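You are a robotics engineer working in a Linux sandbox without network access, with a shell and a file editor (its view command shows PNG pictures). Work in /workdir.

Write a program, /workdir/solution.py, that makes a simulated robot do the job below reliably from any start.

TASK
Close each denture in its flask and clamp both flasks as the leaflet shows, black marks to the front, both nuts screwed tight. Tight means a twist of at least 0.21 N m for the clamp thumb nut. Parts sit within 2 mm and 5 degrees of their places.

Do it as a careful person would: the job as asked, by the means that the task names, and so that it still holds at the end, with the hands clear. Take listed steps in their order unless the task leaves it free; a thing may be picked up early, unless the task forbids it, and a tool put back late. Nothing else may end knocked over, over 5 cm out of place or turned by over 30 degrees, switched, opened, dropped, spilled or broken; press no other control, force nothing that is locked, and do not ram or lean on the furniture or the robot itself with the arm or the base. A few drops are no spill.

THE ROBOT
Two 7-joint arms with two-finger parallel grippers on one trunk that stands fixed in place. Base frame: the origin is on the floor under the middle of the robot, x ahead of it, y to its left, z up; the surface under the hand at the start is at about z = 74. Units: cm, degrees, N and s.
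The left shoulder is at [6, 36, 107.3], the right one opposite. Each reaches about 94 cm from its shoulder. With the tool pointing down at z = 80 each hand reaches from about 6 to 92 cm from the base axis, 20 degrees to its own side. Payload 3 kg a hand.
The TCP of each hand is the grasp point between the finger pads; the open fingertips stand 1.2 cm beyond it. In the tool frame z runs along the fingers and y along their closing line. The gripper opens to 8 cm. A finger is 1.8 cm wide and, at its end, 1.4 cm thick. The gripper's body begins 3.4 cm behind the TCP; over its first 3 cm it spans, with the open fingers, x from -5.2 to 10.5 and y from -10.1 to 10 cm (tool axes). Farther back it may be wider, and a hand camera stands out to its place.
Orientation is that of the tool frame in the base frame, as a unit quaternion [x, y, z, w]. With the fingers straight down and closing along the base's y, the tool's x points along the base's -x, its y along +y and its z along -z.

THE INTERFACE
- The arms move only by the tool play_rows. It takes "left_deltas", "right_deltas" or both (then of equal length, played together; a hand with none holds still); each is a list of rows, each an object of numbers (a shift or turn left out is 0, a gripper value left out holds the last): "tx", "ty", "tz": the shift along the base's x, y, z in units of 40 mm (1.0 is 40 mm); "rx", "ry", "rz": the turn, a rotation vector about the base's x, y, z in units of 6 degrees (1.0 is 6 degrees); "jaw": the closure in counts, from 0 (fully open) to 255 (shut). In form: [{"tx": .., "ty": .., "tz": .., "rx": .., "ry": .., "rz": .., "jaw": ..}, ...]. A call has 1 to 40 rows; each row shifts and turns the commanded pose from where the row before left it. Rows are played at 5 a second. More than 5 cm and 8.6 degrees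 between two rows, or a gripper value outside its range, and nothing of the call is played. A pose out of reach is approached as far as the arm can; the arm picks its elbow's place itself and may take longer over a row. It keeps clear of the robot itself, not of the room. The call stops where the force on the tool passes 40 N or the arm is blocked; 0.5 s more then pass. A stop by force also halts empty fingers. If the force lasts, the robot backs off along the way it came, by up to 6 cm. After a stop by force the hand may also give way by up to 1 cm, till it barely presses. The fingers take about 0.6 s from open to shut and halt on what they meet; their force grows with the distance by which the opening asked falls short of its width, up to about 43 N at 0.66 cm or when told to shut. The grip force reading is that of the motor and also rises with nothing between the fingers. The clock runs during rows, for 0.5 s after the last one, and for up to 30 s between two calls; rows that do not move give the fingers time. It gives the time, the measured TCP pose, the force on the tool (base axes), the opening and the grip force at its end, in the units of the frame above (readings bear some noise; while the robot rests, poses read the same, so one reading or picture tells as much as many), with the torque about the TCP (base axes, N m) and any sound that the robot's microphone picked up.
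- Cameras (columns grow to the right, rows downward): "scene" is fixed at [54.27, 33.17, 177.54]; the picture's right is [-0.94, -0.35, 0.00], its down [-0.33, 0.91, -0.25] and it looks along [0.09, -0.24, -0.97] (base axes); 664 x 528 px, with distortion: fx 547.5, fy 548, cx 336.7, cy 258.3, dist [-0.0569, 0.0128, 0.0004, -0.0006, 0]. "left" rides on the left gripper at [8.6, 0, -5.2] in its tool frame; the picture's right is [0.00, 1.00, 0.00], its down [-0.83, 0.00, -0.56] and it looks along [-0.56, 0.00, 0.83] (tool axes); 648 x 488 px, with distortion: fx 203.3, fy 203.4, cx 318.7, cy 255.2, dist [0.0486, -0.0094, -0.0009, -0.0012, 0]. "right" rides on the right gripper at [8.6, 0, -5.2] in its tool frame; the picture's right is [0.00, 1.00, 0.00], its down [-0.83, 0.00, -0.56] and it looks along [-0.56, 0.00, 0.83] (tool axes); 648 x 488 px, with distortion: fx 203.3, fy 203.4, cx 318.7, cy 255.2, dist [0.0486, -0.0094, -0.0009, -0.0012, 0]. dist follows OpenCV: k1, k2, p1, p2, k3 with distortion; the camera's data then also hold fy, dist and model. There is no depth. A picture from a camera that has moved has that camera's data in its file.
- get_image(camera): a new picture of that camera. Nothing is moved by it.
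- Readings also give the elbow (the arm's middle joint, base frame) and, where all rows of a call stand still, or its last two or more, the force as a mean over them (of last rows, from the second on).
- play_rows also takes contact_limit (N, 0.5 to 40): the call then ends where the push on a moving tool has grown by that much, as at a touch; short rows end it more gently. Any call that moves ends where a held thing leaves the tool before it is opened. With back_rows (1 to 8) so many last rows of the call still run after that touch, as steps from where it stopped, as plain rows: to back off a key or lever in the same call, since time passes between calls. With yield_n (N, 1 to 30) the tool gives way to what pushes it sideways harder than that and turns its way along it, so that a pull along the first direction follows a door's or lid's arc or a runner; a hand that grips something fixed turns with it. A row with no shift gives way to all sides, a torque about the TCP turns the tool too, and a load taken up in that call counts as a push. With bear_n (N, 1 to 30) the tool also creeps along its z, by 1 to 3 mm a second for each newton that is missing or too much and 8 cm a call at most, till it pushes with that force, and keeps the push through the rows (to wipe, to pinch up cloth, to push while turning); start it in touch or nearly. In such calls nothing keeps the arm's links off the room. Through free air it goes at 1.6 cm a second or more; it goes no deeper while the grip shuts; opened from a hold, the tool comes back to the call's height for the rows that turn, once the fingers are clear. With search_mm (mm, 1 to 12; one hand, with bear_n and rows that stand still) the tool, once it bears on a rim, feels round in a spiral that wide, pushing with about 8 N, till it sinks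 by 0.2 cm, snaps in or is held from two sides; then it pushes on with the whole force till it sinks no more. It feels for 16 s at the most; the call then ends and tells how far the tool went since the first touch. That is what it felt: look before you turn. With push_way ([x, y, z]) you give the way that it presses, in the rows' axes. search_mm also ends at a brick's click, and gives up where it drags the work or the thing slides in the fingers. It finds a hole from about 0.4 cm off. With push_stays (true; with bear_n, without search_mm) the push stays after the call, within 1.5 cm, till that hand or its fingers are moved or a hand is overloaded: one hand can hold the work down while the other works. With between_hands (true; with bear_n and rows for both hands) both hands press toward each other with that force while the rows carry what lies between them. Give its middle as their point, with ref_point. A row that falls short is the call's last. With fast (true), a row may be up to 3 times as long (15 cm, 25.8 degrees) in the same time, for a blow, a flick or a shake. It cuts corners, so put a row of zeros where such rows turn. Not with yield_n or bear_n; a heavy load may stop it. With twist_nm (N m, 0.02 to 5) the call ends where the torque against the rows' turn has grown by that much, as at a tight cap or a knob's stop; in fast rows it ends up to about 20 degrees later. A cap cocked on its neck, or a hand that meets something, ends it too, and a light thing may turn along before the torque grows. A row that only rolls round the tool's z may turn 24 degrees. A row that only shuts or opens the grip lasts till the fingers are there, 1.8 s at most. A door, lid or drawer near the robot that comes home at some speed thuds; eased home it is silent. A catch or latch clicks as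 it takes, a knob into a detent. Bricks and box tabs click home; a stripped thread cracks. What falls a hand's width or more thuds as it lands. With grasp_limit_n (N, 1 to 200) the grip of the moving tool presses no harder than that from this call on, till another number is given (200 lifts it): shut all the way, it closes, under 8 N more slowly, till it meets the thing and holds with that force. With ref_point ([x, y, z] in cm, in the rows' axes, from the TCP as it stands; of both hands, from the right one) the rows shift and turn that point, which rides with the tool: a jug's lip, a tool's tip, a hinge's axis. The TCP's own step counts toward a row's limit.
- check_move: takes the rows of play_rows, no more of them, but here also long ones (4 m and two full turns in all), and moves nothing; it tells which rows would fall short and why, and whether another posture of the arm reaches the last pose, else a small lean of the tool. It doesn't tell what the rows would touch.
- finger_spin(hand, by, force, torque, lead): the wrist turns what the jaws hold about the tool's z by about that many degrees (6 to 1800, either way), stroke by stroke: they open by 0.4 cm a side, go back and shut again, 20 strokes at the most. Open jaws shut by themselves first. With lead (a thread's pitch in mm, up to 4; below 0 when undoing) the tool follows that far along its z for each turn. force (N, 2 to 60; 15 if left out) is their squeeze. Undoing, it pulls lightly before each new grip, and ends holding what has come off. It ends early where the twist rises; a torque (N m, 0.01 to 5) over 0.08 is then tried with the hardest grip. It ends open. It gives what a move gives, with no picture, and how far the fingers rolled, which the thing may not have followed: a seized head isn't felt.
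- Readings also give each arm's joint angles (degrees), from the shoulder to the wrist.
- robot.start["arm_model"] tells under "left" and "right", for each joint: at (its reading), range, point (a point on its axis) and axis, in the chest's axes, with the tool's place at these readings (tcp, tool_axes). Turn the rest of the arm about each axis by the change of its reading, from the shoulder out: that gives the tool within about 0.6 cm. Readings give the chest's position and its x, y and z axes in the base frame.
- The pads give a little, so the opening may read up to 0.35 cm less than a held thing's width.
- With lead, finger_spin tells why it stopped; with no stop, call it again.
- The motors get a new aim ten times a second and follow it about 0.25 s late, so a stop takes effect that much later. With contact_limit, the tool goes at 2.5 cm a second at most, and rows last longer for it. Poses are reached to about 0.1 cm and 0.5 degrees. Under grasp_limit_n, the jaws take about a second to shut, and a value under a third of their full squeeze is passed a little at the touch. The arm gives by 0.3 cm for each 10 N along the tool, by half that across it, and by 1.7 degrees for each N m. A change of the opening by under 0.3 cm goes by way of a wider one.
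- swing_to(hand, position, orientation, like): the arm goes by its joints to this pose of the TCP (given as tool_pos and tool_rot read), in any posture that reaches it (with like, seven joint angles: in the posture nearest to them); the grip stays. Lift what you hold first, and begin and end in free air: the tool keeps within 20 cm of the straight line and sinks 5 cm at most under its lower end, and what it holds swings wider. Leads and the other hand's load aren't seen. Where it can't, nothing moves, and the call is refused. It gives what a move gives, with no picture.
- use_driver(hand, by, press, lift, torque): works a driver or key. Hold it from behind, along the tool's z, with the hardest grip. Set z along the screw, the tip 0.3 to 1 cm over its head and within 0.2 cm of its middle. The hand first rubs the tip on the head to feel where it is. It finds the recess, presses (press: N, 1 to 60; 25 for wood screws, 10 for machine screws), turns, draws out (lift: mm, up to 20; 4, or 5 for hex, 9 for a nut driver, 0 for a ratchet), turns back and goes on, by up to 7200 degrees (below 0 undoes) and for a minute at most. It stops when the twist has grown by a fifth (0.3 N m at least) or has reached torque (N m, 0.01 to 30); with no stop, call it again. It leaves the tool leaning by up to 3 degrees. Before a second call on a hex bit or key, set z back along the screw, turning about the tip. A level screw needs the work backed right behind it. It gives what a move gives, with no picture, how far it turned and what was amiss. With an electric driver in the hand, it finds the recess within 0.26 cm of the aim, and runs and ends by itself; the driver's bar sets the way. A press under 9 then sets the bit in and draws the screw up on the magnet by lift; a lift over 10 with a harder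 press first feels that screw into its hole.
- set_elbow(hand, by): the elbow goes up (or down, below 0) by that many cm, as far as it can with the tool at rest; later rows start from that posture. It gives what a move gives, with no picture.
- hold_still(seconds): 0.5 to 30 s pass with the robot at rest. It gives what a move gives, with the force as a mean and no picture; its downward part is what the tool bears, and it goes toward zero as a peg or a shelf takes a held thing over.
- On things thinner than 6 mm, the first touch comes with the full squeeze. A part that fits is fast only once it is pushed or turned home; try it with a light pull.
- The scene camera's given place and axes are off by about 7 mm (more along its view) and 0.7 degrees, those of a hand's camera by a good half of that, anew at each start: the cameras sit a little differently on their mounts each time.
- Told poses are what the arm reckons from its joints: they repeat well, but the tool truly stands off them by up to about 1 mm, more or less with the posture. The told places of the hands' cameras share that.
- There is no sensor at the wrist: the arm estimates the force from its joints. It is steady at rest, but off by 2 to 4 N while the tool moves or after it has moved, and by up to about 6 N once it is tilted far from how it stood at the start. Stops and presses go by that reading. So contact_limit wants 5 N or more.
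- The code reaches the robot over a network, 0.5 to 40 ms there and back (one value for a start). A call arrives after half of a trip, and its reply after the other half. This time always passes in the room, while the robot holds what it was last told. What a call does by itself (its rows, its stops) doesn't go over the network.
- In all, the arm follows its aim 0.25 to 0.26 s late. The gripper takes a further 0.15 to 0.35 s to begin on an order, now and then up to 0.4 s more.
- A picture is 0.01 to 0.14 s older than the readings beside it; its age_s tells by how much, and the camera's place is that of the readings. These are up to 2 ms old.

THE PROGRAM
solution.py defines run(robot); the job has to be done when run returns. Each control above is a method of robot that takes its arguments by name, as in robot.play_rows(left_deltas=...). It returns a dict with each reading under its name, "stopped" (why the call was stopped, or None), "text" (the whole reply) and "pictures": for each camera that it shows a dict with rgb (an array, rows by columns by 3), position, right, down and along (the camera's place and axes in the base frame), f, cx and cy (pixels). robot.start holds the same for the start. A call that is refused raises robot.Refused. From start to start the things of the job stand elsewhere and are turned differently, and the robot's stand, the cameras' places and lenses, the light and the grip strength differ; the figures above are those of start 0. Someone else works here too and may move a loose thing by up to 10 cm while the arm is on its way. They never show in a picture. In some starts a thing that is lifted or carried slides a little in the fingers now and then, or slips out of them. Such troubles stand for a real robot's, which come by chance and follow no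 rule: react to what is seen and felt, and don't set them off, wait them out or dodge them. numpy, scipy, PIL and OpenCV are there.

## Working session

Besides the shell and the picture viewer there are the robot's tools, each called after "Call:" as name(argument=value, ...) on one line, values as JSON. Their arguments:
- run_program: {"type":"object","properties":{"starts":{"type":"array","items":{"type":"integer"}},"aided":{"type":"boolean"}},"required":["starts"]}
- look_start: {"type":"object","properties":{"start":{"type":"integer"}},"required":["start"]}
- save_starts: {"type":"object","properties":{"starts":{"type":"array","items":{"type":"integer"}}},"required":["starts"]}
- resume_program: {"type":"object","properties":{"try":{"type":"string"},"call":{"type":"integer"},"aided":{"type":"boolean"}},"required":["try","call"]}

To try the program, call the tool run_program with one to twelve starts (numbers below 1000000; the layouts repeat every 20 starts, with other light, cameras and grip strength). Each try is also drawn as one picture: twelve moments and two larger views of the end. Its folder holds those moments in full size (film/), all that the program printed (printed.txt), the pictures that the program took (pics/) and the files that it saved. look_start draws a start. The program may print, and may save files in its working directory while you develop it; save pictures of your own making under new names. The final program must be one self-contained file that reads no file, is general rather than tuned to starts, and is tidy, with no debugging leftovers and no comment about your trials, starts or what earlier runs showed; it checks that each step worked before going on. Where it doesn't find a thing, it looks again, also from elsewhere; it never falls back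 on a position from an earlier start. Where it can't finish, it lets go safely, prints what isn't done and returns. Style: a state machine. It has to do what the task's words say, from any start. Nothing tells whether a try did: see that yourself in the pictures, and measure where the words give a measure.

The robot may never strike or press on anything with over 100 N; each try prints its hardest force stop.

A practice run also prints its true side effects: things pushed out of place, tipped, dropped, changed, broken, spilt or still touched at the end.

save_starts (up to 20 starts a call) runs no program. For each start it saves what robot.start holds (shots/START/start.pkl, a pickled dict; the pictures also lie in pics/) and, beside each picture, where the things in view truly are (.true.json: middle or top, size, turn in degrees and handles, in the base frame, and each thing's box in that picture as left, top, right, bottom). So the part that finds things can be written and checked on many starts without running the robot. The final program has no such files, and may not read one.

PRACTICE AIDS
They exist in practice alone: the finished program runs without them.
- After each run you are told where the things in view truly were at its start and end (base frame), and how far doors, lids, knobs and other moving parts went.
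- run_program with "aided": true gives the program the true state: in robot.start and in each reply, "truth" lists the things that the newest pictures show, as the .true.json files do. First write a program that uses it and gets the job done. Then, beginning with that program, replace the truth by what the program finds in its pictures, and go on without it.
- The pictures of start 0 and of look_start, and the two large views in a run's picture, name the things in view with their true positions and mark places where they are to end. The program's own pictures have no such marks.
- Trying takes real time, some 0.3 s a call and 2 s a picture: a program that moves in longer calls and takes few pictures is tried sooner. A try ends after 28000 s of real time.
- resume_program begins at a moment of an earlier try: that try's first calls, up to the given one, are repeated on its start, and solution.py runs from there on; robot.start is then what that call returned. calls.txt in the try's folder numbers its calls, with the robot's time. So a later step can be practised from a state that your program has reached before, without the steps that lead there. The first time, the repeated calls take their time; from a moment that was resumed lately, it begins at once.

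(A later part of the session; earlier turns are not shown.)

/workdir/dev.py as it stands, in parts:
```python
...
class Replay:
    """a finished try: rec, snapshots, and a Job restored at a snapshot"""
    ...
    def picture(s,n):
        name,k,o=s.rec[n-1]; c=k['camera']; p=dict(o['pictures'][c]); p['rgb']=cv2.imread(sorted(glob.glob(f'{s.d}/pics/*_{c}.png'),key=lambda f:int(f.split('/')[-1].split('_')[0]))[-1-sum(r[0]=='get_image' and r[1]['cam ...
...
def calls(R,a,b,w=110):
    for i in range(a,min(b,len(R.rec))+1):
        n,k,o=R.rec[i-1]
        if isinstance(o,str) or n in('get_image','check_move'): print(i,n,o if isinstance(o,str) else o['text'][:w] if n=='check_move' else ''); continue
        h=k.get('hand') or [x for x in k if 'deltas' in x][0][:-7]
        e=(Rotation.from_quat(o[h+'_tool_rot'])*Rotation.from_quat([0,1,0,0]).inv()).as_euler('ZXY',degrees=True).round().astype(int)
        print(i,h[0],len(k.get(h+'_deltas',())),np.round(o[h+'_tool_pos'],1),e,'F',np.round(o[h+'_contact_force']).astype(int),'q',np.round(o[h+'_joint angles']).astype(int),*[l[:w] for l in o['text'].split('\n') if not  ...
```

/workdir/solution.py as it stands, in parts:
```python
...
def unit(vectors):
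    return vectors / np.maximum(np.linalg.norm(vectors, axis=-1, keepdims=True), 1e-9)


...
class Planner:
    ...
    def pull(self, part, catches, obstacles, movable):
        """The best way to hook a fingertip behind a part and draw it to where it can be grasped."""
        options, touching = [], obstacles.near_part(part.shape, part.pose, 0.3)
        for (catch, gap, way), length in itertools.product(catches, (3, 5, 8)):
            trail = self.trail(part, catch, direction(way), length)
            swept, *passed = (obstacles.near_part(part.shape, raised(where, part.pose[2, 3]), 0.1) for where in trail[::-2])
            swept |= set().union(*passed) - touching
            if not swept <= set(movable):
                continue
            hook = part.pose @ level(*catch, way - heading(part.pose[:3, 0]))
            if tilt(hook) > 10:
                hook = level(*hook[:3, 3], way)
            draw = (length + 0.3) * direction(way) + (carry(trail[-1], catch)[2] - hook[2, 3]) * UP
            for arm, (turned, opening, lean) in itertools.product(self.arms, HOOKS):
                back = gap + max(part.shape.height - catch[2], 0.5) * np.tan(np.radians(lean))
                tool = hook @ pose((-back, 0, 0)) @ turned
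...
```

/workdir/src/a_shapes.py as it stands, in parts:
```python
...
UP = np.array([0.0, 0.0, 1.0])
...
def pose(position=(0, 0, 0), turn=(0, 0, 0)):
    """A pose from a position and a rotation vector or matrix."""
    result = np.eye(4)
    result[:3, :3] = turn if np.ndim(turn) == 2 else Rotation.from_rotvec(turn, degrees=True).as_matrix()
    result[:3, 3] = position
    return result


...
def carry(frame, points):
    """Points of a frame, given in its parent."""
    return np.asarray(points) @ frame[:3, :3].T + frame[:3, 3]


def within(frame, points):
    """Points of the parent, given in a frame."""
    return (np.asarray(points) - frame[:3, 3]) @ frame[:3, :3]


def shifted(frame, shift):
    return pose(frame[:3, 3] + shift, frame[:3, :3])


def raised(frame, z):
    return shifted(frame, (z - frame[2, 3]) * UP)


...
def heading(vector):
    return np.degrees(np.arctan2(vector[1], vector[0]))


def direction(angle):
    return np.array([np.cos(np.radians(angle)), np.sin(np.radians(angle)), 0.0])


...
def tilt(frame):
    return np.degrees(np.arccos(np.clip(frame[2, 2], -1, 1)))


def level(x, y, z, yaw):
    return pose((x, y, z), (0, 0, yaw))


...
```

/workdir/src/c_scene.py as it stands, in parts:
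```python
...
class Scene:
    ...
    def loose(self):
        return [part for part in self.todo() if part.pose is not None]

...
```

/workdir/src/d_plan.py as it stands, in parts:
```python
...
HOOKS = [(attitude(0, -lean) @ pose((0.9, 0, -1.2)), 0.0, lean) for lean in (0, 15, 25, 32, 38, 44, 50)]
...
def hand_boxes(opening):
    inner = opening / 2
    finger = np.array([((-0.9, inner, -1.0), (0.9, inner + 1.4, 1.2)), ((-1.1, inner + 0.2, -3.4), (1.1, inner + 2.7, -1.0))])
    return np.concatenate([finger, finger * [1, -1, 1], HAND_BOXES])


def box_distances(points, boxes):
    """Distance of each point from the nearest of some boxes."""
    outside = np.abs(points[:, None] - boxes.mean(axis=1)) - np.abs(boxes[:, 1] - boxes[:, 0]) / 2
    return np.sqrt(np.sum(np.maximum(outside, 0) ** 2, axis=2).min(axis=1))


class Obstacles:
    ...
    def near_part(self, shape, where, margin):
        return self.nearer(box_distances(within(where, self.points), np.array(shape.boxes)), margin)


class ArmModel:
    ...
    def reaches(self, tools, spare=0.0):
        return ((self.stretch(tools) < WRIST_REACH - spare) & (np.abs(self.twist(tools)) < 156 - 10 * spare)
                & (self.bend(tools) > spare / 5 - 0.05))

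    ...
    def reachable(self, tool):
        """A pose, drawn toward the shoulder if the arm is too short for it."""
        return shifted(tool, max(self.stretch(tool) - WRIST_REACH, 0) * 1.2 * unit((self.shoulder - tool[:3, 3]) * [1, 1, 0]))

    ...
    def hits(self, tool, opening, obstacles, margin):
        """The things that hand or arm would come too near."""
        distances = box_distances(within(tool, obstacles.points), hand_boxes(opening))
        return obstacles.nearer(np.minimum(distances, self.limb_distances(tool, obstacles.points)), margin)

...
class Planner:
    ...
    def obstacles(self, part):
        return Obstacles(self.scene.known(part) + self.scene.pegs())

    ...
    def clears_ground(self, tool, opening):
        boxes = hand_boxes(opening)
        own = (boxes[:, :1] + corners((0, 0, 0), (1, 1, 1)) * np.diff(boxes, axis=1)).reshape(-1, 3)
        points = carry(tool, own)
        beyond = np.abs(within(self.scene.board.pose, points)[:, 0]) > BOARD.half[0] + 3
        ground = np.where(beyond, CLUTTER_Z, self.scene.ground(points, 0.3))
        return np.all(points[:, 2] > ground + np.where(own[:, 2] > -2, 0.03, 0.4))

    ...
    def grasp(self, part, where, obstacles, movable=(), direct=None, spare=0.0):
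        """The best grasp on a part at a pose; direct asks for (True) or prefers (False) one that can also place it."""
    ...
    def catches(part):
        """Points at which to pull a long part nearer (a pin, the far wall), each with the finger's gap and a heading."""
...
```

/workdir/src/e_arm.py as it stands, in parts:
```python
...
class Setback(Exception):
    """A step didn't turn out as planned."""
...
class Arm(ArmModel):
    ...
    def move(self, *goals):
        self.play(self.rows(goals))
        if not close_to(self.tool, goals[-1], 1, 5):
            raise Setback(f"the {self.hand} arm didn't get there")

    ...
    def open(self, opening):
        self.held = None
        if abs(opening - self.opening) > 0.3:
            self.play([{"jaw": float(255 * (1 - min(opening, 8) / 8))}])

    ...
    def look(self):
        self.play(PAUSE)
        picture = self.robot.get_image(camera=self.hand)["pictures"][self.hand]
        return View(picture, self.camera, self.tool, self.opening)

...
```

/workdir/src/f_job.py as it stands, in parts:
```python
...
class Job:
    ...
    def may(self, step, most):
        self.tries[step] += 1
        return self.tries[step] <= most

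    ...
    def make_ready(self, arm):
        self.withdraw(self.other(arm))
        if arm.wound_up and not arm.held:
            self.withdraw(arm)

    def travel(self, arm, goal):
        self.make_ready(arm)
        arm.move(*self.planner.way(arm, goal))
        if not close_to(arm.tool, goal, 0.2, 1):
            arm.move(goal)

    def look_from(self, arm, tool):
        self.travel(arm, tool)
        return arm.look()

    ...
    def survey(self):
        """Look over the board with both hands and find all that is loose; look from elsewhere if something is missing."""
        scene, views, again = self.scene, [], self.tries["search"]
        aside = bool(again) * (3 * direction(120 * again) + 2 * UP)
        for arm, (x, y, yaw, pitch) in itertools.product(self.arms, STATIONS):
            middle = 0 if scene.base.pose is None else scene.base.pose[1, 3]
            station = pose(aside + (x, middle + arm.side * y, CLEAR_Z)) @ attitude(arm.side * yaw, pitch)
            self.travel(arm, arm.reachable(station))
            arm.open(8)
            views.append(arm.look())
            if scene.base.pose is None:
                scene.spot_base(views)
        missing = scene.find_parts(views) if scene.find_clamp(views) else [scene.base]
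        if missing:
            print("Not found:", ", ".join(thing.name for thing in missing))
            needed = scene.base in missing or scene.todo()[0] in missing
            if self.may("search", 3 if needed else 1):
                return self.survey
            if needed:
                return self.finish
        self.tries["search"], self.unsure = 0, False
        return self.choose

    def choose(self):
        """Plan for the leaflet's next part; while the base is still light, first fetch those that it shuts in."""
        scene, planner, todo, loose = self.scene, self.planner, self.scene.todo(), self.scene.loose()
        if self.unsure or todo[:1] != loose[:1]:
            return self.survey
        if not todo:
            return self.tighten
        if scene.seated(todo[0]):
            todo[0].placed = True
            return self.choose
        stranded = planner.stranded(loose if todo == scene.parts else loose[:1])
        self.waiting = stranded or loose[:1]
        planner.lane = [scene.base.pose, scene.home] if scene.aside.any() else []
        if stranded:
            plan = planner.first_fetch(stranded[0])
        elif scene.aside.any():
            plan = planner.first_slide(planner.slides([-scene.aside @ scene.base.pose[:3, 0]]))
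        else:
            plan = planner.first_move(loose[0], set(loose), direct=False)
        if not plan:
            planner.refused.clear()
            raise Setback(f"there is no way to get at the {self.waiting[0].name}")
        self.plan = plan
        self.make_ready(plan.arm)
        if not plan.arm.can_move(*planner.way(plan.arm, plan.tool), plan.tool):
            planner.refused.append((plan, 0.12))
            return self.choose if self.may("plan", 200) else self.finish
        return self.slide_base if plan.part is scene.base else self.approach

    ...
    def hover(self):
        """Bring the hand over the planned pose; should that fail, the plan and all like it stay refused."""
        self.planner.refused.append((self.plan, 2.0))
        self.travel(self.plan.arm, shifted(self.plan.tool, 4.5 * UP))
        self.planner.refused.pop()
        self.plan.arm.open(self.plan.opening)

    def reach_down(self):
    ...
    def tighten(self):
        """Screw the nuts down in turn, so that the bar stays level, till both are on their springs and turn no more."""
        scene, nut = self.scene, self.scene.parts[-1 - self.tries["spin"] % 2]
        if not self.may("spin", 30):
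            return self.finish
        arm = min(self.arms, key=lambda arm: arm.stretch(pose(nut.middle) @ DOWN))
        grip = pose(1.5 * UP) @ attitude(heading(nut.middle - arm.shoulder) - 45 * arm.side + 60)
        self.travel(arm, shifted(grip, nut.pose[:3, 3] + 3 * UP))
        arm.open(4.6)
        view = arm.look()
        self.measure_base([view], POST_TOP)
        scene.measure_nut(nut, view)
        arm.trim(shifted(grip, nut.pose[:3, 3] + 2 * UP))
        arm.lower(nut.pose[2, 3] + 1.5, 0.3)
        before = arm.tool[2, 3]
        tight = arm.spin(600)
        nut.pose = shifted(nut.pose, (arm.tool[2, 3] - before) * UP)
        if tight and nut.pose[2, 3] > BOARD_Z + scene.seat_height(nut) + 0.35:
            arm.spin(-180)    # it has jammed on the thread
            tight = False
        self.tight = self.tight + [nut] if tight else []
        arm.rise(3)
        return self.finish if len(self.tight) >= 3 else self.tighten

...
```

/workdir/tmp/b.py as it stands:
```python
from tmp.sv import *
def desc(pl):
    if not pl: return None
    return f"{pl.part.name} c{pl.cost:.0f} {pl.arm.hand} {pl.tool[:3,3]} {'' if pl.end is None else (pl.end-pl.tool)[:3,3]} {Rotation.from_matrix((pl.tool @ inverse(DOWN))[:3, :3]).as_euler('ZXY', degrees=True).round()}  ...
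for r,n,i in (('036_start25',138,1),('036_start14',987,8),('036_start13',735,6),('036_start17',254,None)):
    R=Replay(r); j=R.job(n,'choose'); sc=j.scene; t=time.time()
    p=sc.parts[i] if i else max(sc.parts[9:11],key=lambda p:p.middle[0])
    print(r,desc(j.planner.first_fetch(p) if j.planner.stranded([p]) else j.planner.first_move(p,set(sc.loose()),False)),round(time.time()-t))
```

```bash
cd /workdir; cut -c1-330 runs/038_start14/log.txt | head -30; ls runs/038_start14/pics | tail -3; cat > tmp/a.py <<'E'
from dev import *
R=Replay('038_start14'); calls(R,3,20)
n=[i+1 for i,r in enumerate(R.rec) if r[0]=='get_image']
p=R.picture(n[0]); q=R.picture(n[1])
a=cv2.resize(p['rgb'][130:330,200:400,::-1],None,fx=3,fy=3,interpolation=cv2.INTER_CUBIC)
b=cv2.resize(q['rgb'][::-1,::-1,::-1],(797,600))
cv2.imwrite('tmp/a.png',np.hstack([a,b]))
E
./py tmp/a.py
```

```text
   2 UNWIND set_elbow [-28.3, 14.2, 20.0, 110.3, -5.7, 56.4, -6.0] []
   6   lower touch=False above=0.17 F=[0.1, 1.2, -1.4]
   6 T [70.25 17.1  78.47] [0.1, 1.2, -1.4] [-0.13, -0.12, -0.09] 
right_elbow: [32.5, -17.3, 111.4]
right joints allow a turn about the tool's z of: [210.0, -110.0]
chest position: [0.02, 0.02, 107.28]
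chest axes: [[1.0, 0.0, 0.0], [0.0, 1.0, 0.0], [0.0, 0.0, 1.0]]
   7 T [70.26 17.09 78.48] [0.2, 1.4, -1.6] [-0.13, -0.12, -0.1]
  15   lower touch=True above=0.61 F=[-0.2, 0.2, 1.1]
  16 D [58.37  8.28 76.22] [6.2, -1.5, 10.1]
  19 Traceback (most recent call last):
  File "solution.py", line 2000, in run
    if 'scenario' in globals(): scenario(job)
                                ~~~~~~~~^^^^^
  File "solution.py", line 2020, in scenario
    R.rise(6); R.look(); _log(_err(job.scene.parts[8]))
               ~~~~~~^^
  File "solution.py", line 1959, in f
    o = g(s, *a, **k)
  File "solution.py", line 1515, in look
    picture = self.robot.get_image(camera=self.hand)["pictures"][self.hand]
              ~~~~~~~~~~~~~~~~~~~~^^^^^^^^^^^^^^^^^^
  File "solution.py", line 1946, in f
    if len(old) >= (2 if 'clamp' in t['name'] else 1) and t['name'] not in busy and 'shirt' not in t['name'] and _SNAP[-1][1] not in ('park', 'pull'): _log('MOVED', t['name'], old[-2:], '->', t['centre'])
                                                                                                                 ~~~~~^^^^
IndexError: list index out of range

  19 end cpu1
1056_right.png
1066_right.json
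1066_right.png
3 r 28 [70.1 17.2 89.8] [-178    1   40] F [ 1  0 -1] q [ 27  56  24  70 -72  43 -97]
4 r 1 [70.2 17.1 90.2] [-178    1   40] F [ 0  0 -1] q [ 27  56  24  70 -72  43 -97]
5 r 1 [70.2 17.1 90. ] [-178    1   40] F [ 1 -1 -1] q [ 27  56  24  70 -72  43 -97]
6 r 40 [70.2 17.1 78.5] [-178    1   40] F [ 0  1 -1] q [ 31  69  18  61 -76  38 -92]
7 r 3 [70.3 17.1 78.5] [-178    1   40] F [ 0  1 -2] q [ 31  69  18  61 -76  38 -92]
8 get_image 
9 get_image 
10 r 4 [70.2 17.  90. ] [-178    1   40] F [ 0  0 -1] q [ 27  56  24  70 -72  43 -97]
11 r 6 [70.2 17.  98. ] [-178    1   40] F [1 2 0] q [  25   49   27   71  -67   47 -103]
12 r 28 [65.6  8.1 85.6] [  0   0 -15] F [ 2 -1 -1] q [ 25  45  15  89 -31  39  57]
13 r 2 [65.5  8.3 82. ] [  0   0 -15] F [-1  0  1] q [ 27  49  13  87 -32  36  59]
14 r 1 [65.5  8.3 82. ] [  0   0 -15] F [-1  0  1] q [ 27  49  13  87 -32  36  59]
15 r 17 [65.5  8.3 77.6] [  0   0 -15] F [0 0 1] q [ 28  54  11  85 -33  33  60] stopped in row 17 (right hand): the force on the tool changed by as much as was asked; the commanded pose now 
16 r 25 [58.4  8.3 76.2] [  0   0 -15] F [ 6 -2 10] q [ 33  47   8  99 -37  26  70]
17 r 5 [58.   8.3 81.7] [  0   0 -15] F [1 0 0] q [ 31  40  10 103 -34  30  67]
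18 r 3 [58.   8.3 81.6] [  0   0 -15] F [1 0 0] q [ 31  40  10 103 -34  30  67]
19 get_image 
```

View /workdir/tmp/a.png

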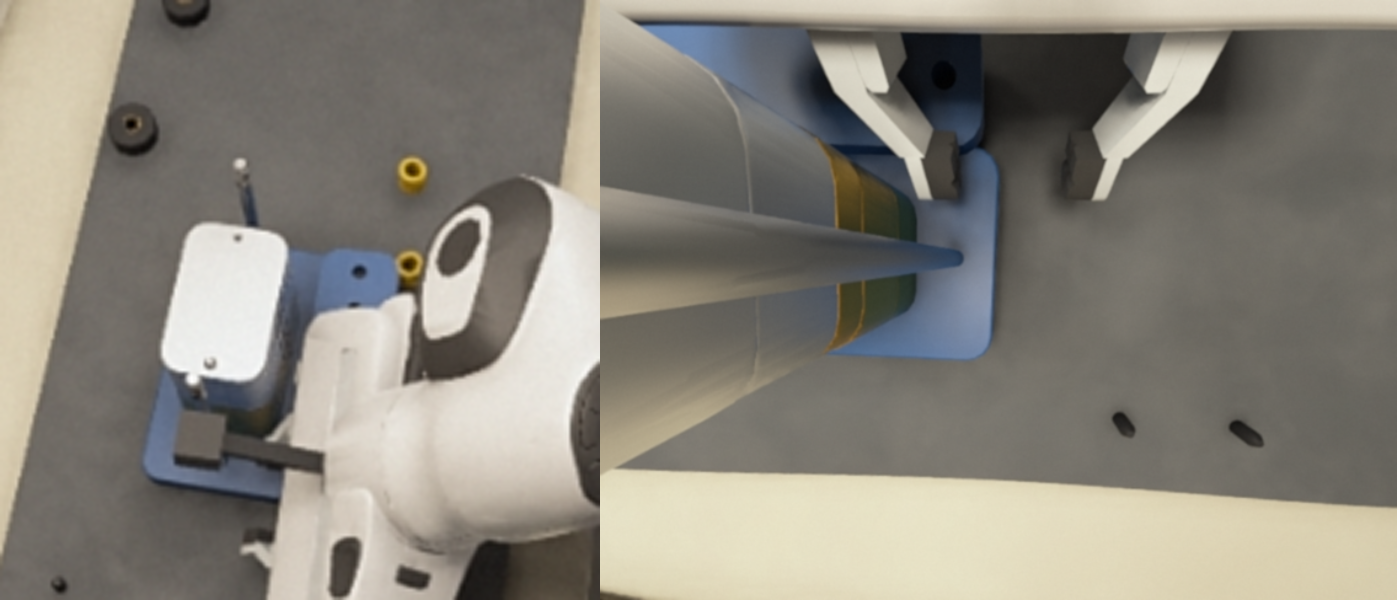

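```bash
cd /workdir && cat > tmp/a.py <<'E'
from dev import *
for r,n in (('037_start14',4),('033_start18',496),('036_start8',157)):
    R=Replay(r); print(r,[(k,s) for k,s,_ in R.snaps if n-8<=k<=n]); calls(R,n-2,n,60)
    k=R.rec[n-1][1]; h=[x for x in k if 'deltas' in x][0][:-7]; print(R.rec[n-1][2][h+'_width'],{a:round(b,2) for a,b in k[h+'_deltas'][0].items()},[x for x in k if 'deltas' not in x])
    st=[s for k,_,s in R.snaps if k<n][-1]; print(st['plan'][0],st['plan'][2][:3,3],st['plan'][3])
E
./py tmp/a.py
```

```text
037_start14 [(0, 'choose'), (2, 'approach'), (4, 'recover')]
2 check_move every row is in reach
3 r 28 [70.2 17.  89.9] [-178    1   40] F [ 0  1 -1] q [ 19  60  38  69 -83  50 -96]
4 r 3 [70.2 17.4 87.5] [-179    3   41] F [-3  3  4] q [ 22  63  36  66 -85  51 -95] stopped in row 3 (right hand): the force on the tool passed 
7.96 {'tx': 0.0, 'ty': 0.01, 'tz': -0.6, 'rx': 0.0, 'ry': 0.0, 'rz': -0.0} []
8 [70.21 17.13 78.24] 4.0
033_start18 [(488, 'approach'), (493, 'look left'), (493, 'grasp'), (496, 'recover')]
494 l 1 [ 60.9 -15.5  78.7] [-38   0   0] F [ 0 -1  0] q [-109  -69  135   67   49   61  -15]
495 l 9 [ 60.9 -15.5  76.1] [-38   0   0] F [1 0 0] q [-111  -72  138   66   48   59  -14]
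496 l 1 [ 60.9 -15.5  76. ] [-38   0   0] F [ 2  0 -1] q [-111  -72  138   66   48   59  -14] stopped in row 1 (left hand): the force on the tool passed i
4.77 {'jaw': 255} ['grasp_limit_n']
8 [ 60.93 -15.49  76.11] 6.4
036_start8 [(151, 'look left'), (151, 'pull'), (157, 'recover')]
155 l 9 [88.3  6.9 77. ] [-179    0   40] F [1 1 2] q [  14   80   12   45  -54   24 -124]
156 l 28 [80.4  6.8 77.7] [-179    0   40] F [8 0 7] q [ 18  61   0  76 -70  13 -95]
157 l 1 [80.7  7.  77.3] [-179    0   40] F [1 1 4] q [ 18  62   1  75 -69  14 -97] stopped in row 1 (left hand): the force on the tool passed i
0.38 {'tx': 0.2, 'ty': 0.0, 'tz': -0.01, 'rx': 0.0, 'ry': 0.0, 'rz': 0.0} []
3 [88.31  6.89 76.98] 0.0
```

```bash
cd /workdir && cat > tmp/a.py <<'E'
from tmp.ed import ed
ed('f', """    def travel(self, arm, goal):
        self.make_ready(arm)
        arm.move(*self.planner.way(arm, goal))
""","""    def travel(self, arm, goal, opening=None):
        self.make_ready(arm)
        arm.move(*self.planner.way(arm, goal))
        if opening is not None:
            arm.open(opening)
""",
"""    def look_from(self, arm, tool):
        self.travel(arm, tool)
""","""    def look_from(self, arm, tool):
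        self.travel(arm, tool, None if arm.held else 8.0)
""",
"""            self.travel(arm, arm.reachable(station))
            arm.open(8)
            views.append(arm.look())
""","""            views.append(self.look_from(arm, arm.reachable(station)))
""",
"""        self.travel(self.plan.arm, shifted(self.plan.tool, 4.5 * UP))
        self.planner.refused.pop()
        self.plan.arm.open(self.plan.opening)
""","""        self.travel(self.plan.arm, shifted(self.plan.tool, 4.5 * UP), self.plan.opening)
        self.planner.refused.pop()
""",
"""        self.travel(arm, shifted(grip, nut.pose[:3, 3] + 3 * UP))
        arm.open(4.6)
""","""        self.travel(arm, shifted(grip, nut.pose[:3, 3] + 3 * UP), 4.6)
""",
"""        if not plan:
            planner.refused.clear()
            raise Setback(f"there is no way to get at the {self.waiting[0].name}")
""","""        if not plan:
            print(f"No way to get at the {self.waiting[0].name}")
            planner.refused.clear()
            return self.survey if self.may((self.waiting[0], "way"), 2) else self.finish
""")
from tmp.sv import *
R=Replay('037_start14'); j=R.job(188,'choose'); sc=j.scene; pl=j.planner; p=sc.parts[8]
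print(p.middle,tilt(p.pose),[t for t in R.rec[186][2].get('truth',[]) or R.rec[187][2].get('truth',[]) if 'bar' in t['name']])
ob=pl.obstacles(p); nm=lambda s:sorted({t.name.split()[-1] for t in s})
for (catch,gap,way) in pl.catches(p):
    hook=p.pose@level(*catch,way-heading(p.pose[:3,0]))
    if tilt(hook)>10: hook=level(*hook[:3,3],way)
    for length in (5,8):
      trail=pl.trail(p,catch,direction(way),length)
      print(nm(ob.near_part(p.shape,raised(trail[-1],p.pose[2,3]),.1)),pl.grasp(p,trail[-1],ob,set(sc.loose()),spare=.5) is not None)
      draw=(length+.3)*direction(way)+(carry(trail[-1],catch)[2]-hook[2,3])*UP
      for arm,(turned,opening,lean) in itertools.product(j.arms[1:],HOOKS[-2:]):
        back=gap+max(p.shape.height-catch[2],.5)*np.tan(np.radians(lean)); tool=hook@pose((-back,0,0))@turned
        for t in np.linspace(tool,shifted(tool,draw),4):
            pts=within(t,ob.points)
            if abs(t[1,3]-8.3)>6: print(length,t[:3,3],arm.reaches(t),pl.clears_ground(t,0),nm(arm.hits(t,opening,ob,.3)),np.array([(box_distances(pts,b[None])-ob.radii).min() for b in hand_boxes(opening)]).round(1))
E
./py tmp/a.py
```

```text
[67.33  7.71 76.33] 26.552550919025446 [{'name': 'blue press bar', 'centre': [67.4, 7.8, 76.3], 'size': [15.2, 4.8, 1.0], 'yaw': 89.0, 'tilt': 27, 'foot_top_z': [74.8, 77.9]}]
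['base'] True
5 [70.34 -1.13 78.72] True True [] [3.6 3.1 0.9 1.  1.  2.  3.  1.8 3. ]
5 [68.58 -1.1  78.01] True True ['base'] [1.9 1.4 0.1 2.3 2.  3.7 3.5 1.8 4.1]
5 [66.81 -1.08 77.3 ] True True [] [0.6 0.3 0.7 2.9 2.1 3.3 2.4 1.9 5.5]
5 [65.05 -1.06 76.6 ] True True [] [0.5 0.4 2.2 3.9 1.9 2.2 2.  3.  6.8]
['base'] True
8 [70.34 -1.13 78.72] True True [] [3.6 3.1 0.9 1.  1.  2.  3.  1.8 3. ]
8 [67.58 -1.09 78.01] True True [] [1.2 1.  0.7 2.9 2.2 4.3 3.1 1.8 4.8]
8 [64.81 -1.05 77.3 ] True True [] [0.5 1.  2.5 4.4 2.2 2.9 2.  3.2 7. ]
8 [62.05 -1.01 76.6 ] True True [] [1.7 1.  5.2 6.2 0.6 2.6 2.4 5.3 8. ]
['base'] True
5 [70.58 16.47 78.72] True True ['base', 'bottom', 'ring'] [0.1 0.4 2.1 3.3 1.  2.  5.  0.  1.6]
5 [68.82 16.49 78.02] True True ['base'] [0.1 2.1 2.1 3.6 2.4 3.7 6.  0.  3.2]
5 [67.05 16.52 77.31] True True [] [0.8 2.9 2.5 4.1 4.1 5.4 7.4 0.6 4.6]
5 [65.28 16.54 76.6 ] True True [] [2.2 3.9 3.5 4.9 5.9 7.1 8.9 2.3 5.6]
['base'] True
8 [70.58 16.47 78.72] True True ['base', 'bottom', 'ring'] [0.1 0.4 2.1 3.3 1.  2.  5.  0.  1.6]
8 [67.82 16.51 78.02] True True ['base'] [0.8 3.  2.4 4.1 3.4 4.7 6.9 0.1 4.1]
8 [65.05 16.55 77.31] True True [] [2.5 4.4 3.7 5.4 6.1 7.4 9.3 2.4 5.9]
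8 [62.28 16.58 76.6 ] True True [] [ 5.2  6.7  6.   7.4  8.3 10.1 11.9  4.   8.1]
```

```bash
cd /workdir && cat > tmp/a.py <<'E'
from tmp.ed import ed
ed('d', """            swept, *passed = (obstacles.near_part(part.shape, raised(where, part.pose[2, 3]), 0.1) for where in trail[::-2])
            swept |= set().union(*passed) - touching
""","""            swept, *passed = (obstacles.near_part(part.shape, where, 0.1) for where in trail[::-2])
            swept -= {thing for thing in touching if unit(part.middle - thing.middle) @ direction(way) > 0.6}
            swept |= set().union(*passed) - touching
""")
E
./py tmp/a.py; sed -i "s/('036_start25',138,1),/('037_start14',188,8),/" tmp/b.py; ./py tmp/b.py;  EXTRA="MOST_SETBACKS=4" ./resume 036_start14 987 choose; tail -c 200 solution.py | tail -1 | cut -c1-50; grep -n "^MOST_SETBACKS" solution.py; (./py tmp/t8.py 'range(30)' > tmp/t8.out 2>&1 &)
```

```text
037_start14 blue press bar c63 left [70.34 -1.13 78.72] [-8.3   0.11 -2.12] [179.   0.  41.] o4.0 3
036_start14 blue press bar c58 right [70.21 17.13 78.24] [-8.3  -0.27 -1.74] [-178.    1.   40.] o4.0 9
036_start13 silver flask ring c4 left [63.34 -8.15 76.55]  [-1. -0.  0.] o7.4 0
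036_start17 yellow spring c44 left [88.51  5.74 76.3 ]  [160.  -0.  38.] o2.8593164121998313 2
285d942847bff000000000000047bf2a36e2eb1c432d473f46
1531:MOST_SETBACKS = 20
2005:MOST_SETBACKS=4/workdir/runs/036_start14 987 choose
```

Call:
resume_program(try="036_start14", call=987, aided=true)

```text
start 14: the program ran to its end; ended at 2250 s after 274 calls; force stops 0; side effects: none; picture: runs/039_start14/film.png
truly, at the start (base frame, cm): brass flask bottom middle [77.3, 27.2, 76.1], turned 31.0 degrees; pink denture middle [73.5, 36.0, 75.6], turned -90.0 degrees; brass flask ring middle [63.5, 37.0, 76.2], turned -90.0 degrees; brass flask cover middle [75.7, -7.1, 75.6], turned -86.0 degrees; silver flask bottom middle [61.3, 12.1, 76.1], turned 83.0 degrees; red denture middle [73.5, -19.0, 75.6], turned -90.0 degrees; silver flask ring middle [56.5, -16.9, 76.2], turned 39.0 degrees; silver flask cover middle [86.9, 14.2, 75.5], turned 113.0 degrees; blue press bar middle [53.5, -0.7, 74.5], turned 89.0 degrees; yellow clamp spring middle [65.4, -5.7, 75.9], turned 129.0 degrees; yellow clamp spring middle [87.5, 3.0, 75.1], turned -134.0 degrees; clamp thumb nut middle [83.8, -6.4, 75.6], turned 79.0 degrees; clamp thumb nut middle [82.3, -16.3, 75.6], turned -146.0 degrees; grey parts board middle [71.0, 8.5, 75.0], turned -90.0 degrees; flask clamp base middle [74.0, 8.5, 83.0], turned -90.0 degrees; teal t-shirt middle [68.6, -45.0, 78.5], its own corners (two of the hem, then the upper outer ends) [[73.0, -31.4, 74.6], [70.4, -45.0, 74.5], [60.9, -36.4, 74.7], [76.5, -38.0, 74.5]], the middle of its top edge [67.7, -59.0, 75.3], 13% lying open
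truly, at the end (base frame, cm): brass flask bottom middle [73.6, 8.5, 77.8], turned -91.0 degrees; brass flask ring middle [73.6, 8.6, 79.9], turned -91.0 degrees; brass flask cover middle [73.6, 8.5, 81.5], turned -91.0 degrees; silver flask bottom middle [73.6, 8.5, 83.0], turned -91.0 degrees; silver flask ring middle [73.6, 8.6, 85.1], turned -91.0 degrees; silver flask cover middle [73.6, 8.6, 86.7], turned -91.0 degrees; blue press bar middle [73.6, 8.5, 87.4], turned 89.0 degrees; yellow clamp spring middle [73.6, 14.8, 89.0], turned 158.0 degrees; yellow clamp spring middle [73.5, 2.4, 89.0], turned -90.0 degrees; clamp thumb nut middle [73.7, 14.8, 90.9], turned -2.0 degrees; clamp thumb nut middle [73.6, 2.4, 90.9], turned -134.0 degrees; teal t-shirt middle [68.6, -45.0, 78.5], its own corners (two of the hem, then the upper outer ends) [[73.0, -31.4, 74.6], [70.4, -45.0, 74.5], [60.9, -36.4, 74.7], [76.5, -38.0, 74.5]], the middle of its top edge [67.7, -59.0, 75.3], 13% lying open; folded teal t-shirt middle [75.2, 60.2, 76.9], turned -89.0 degrees; grey laundry basket middle [81.5, -45.0, 76.5], turned -90.0 degrees; folded teal t-shirt middle [75.7, 60.7, 74.9], turned -91.0 degrees; teal t-shirt middle [93.6, -45.1, 78.5], its own corners (two of the hem, then the upper outer ends) [[96.0, -31.0, 74.6], [95.4, -44.8, 74.5], [84.8, -37.6, 74.7], [100.4, -37.1, 74.5]], the middle of its top edge [94.6, -59.0, 75.3], 13% lying open
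Both flasks are closed and clamped.
```

```bash
cd /workdir; cat tmp/t8.out | cut -c1-150; EXTRA="MOST_SETBACKS=8" ./build
```

```text
4 yellow spring~ [-8.9  3. ] -60: PULL45 g0 t16
6 silver ring [-9.1 -1.3] -93: PULL47 g4 t78
10 yellow spring~ [-6.4 -3.5] -140: STUCK t25
16 silver cover [-10.1   1.9] -94: PULL45 g3 t33
17 yellow spring~ [-7.9 -1.3] -109: PULL52 g0 t29
24 red denture [-8.8  0.7] -94: PULL51 g22 t24
2005 solution.py
```

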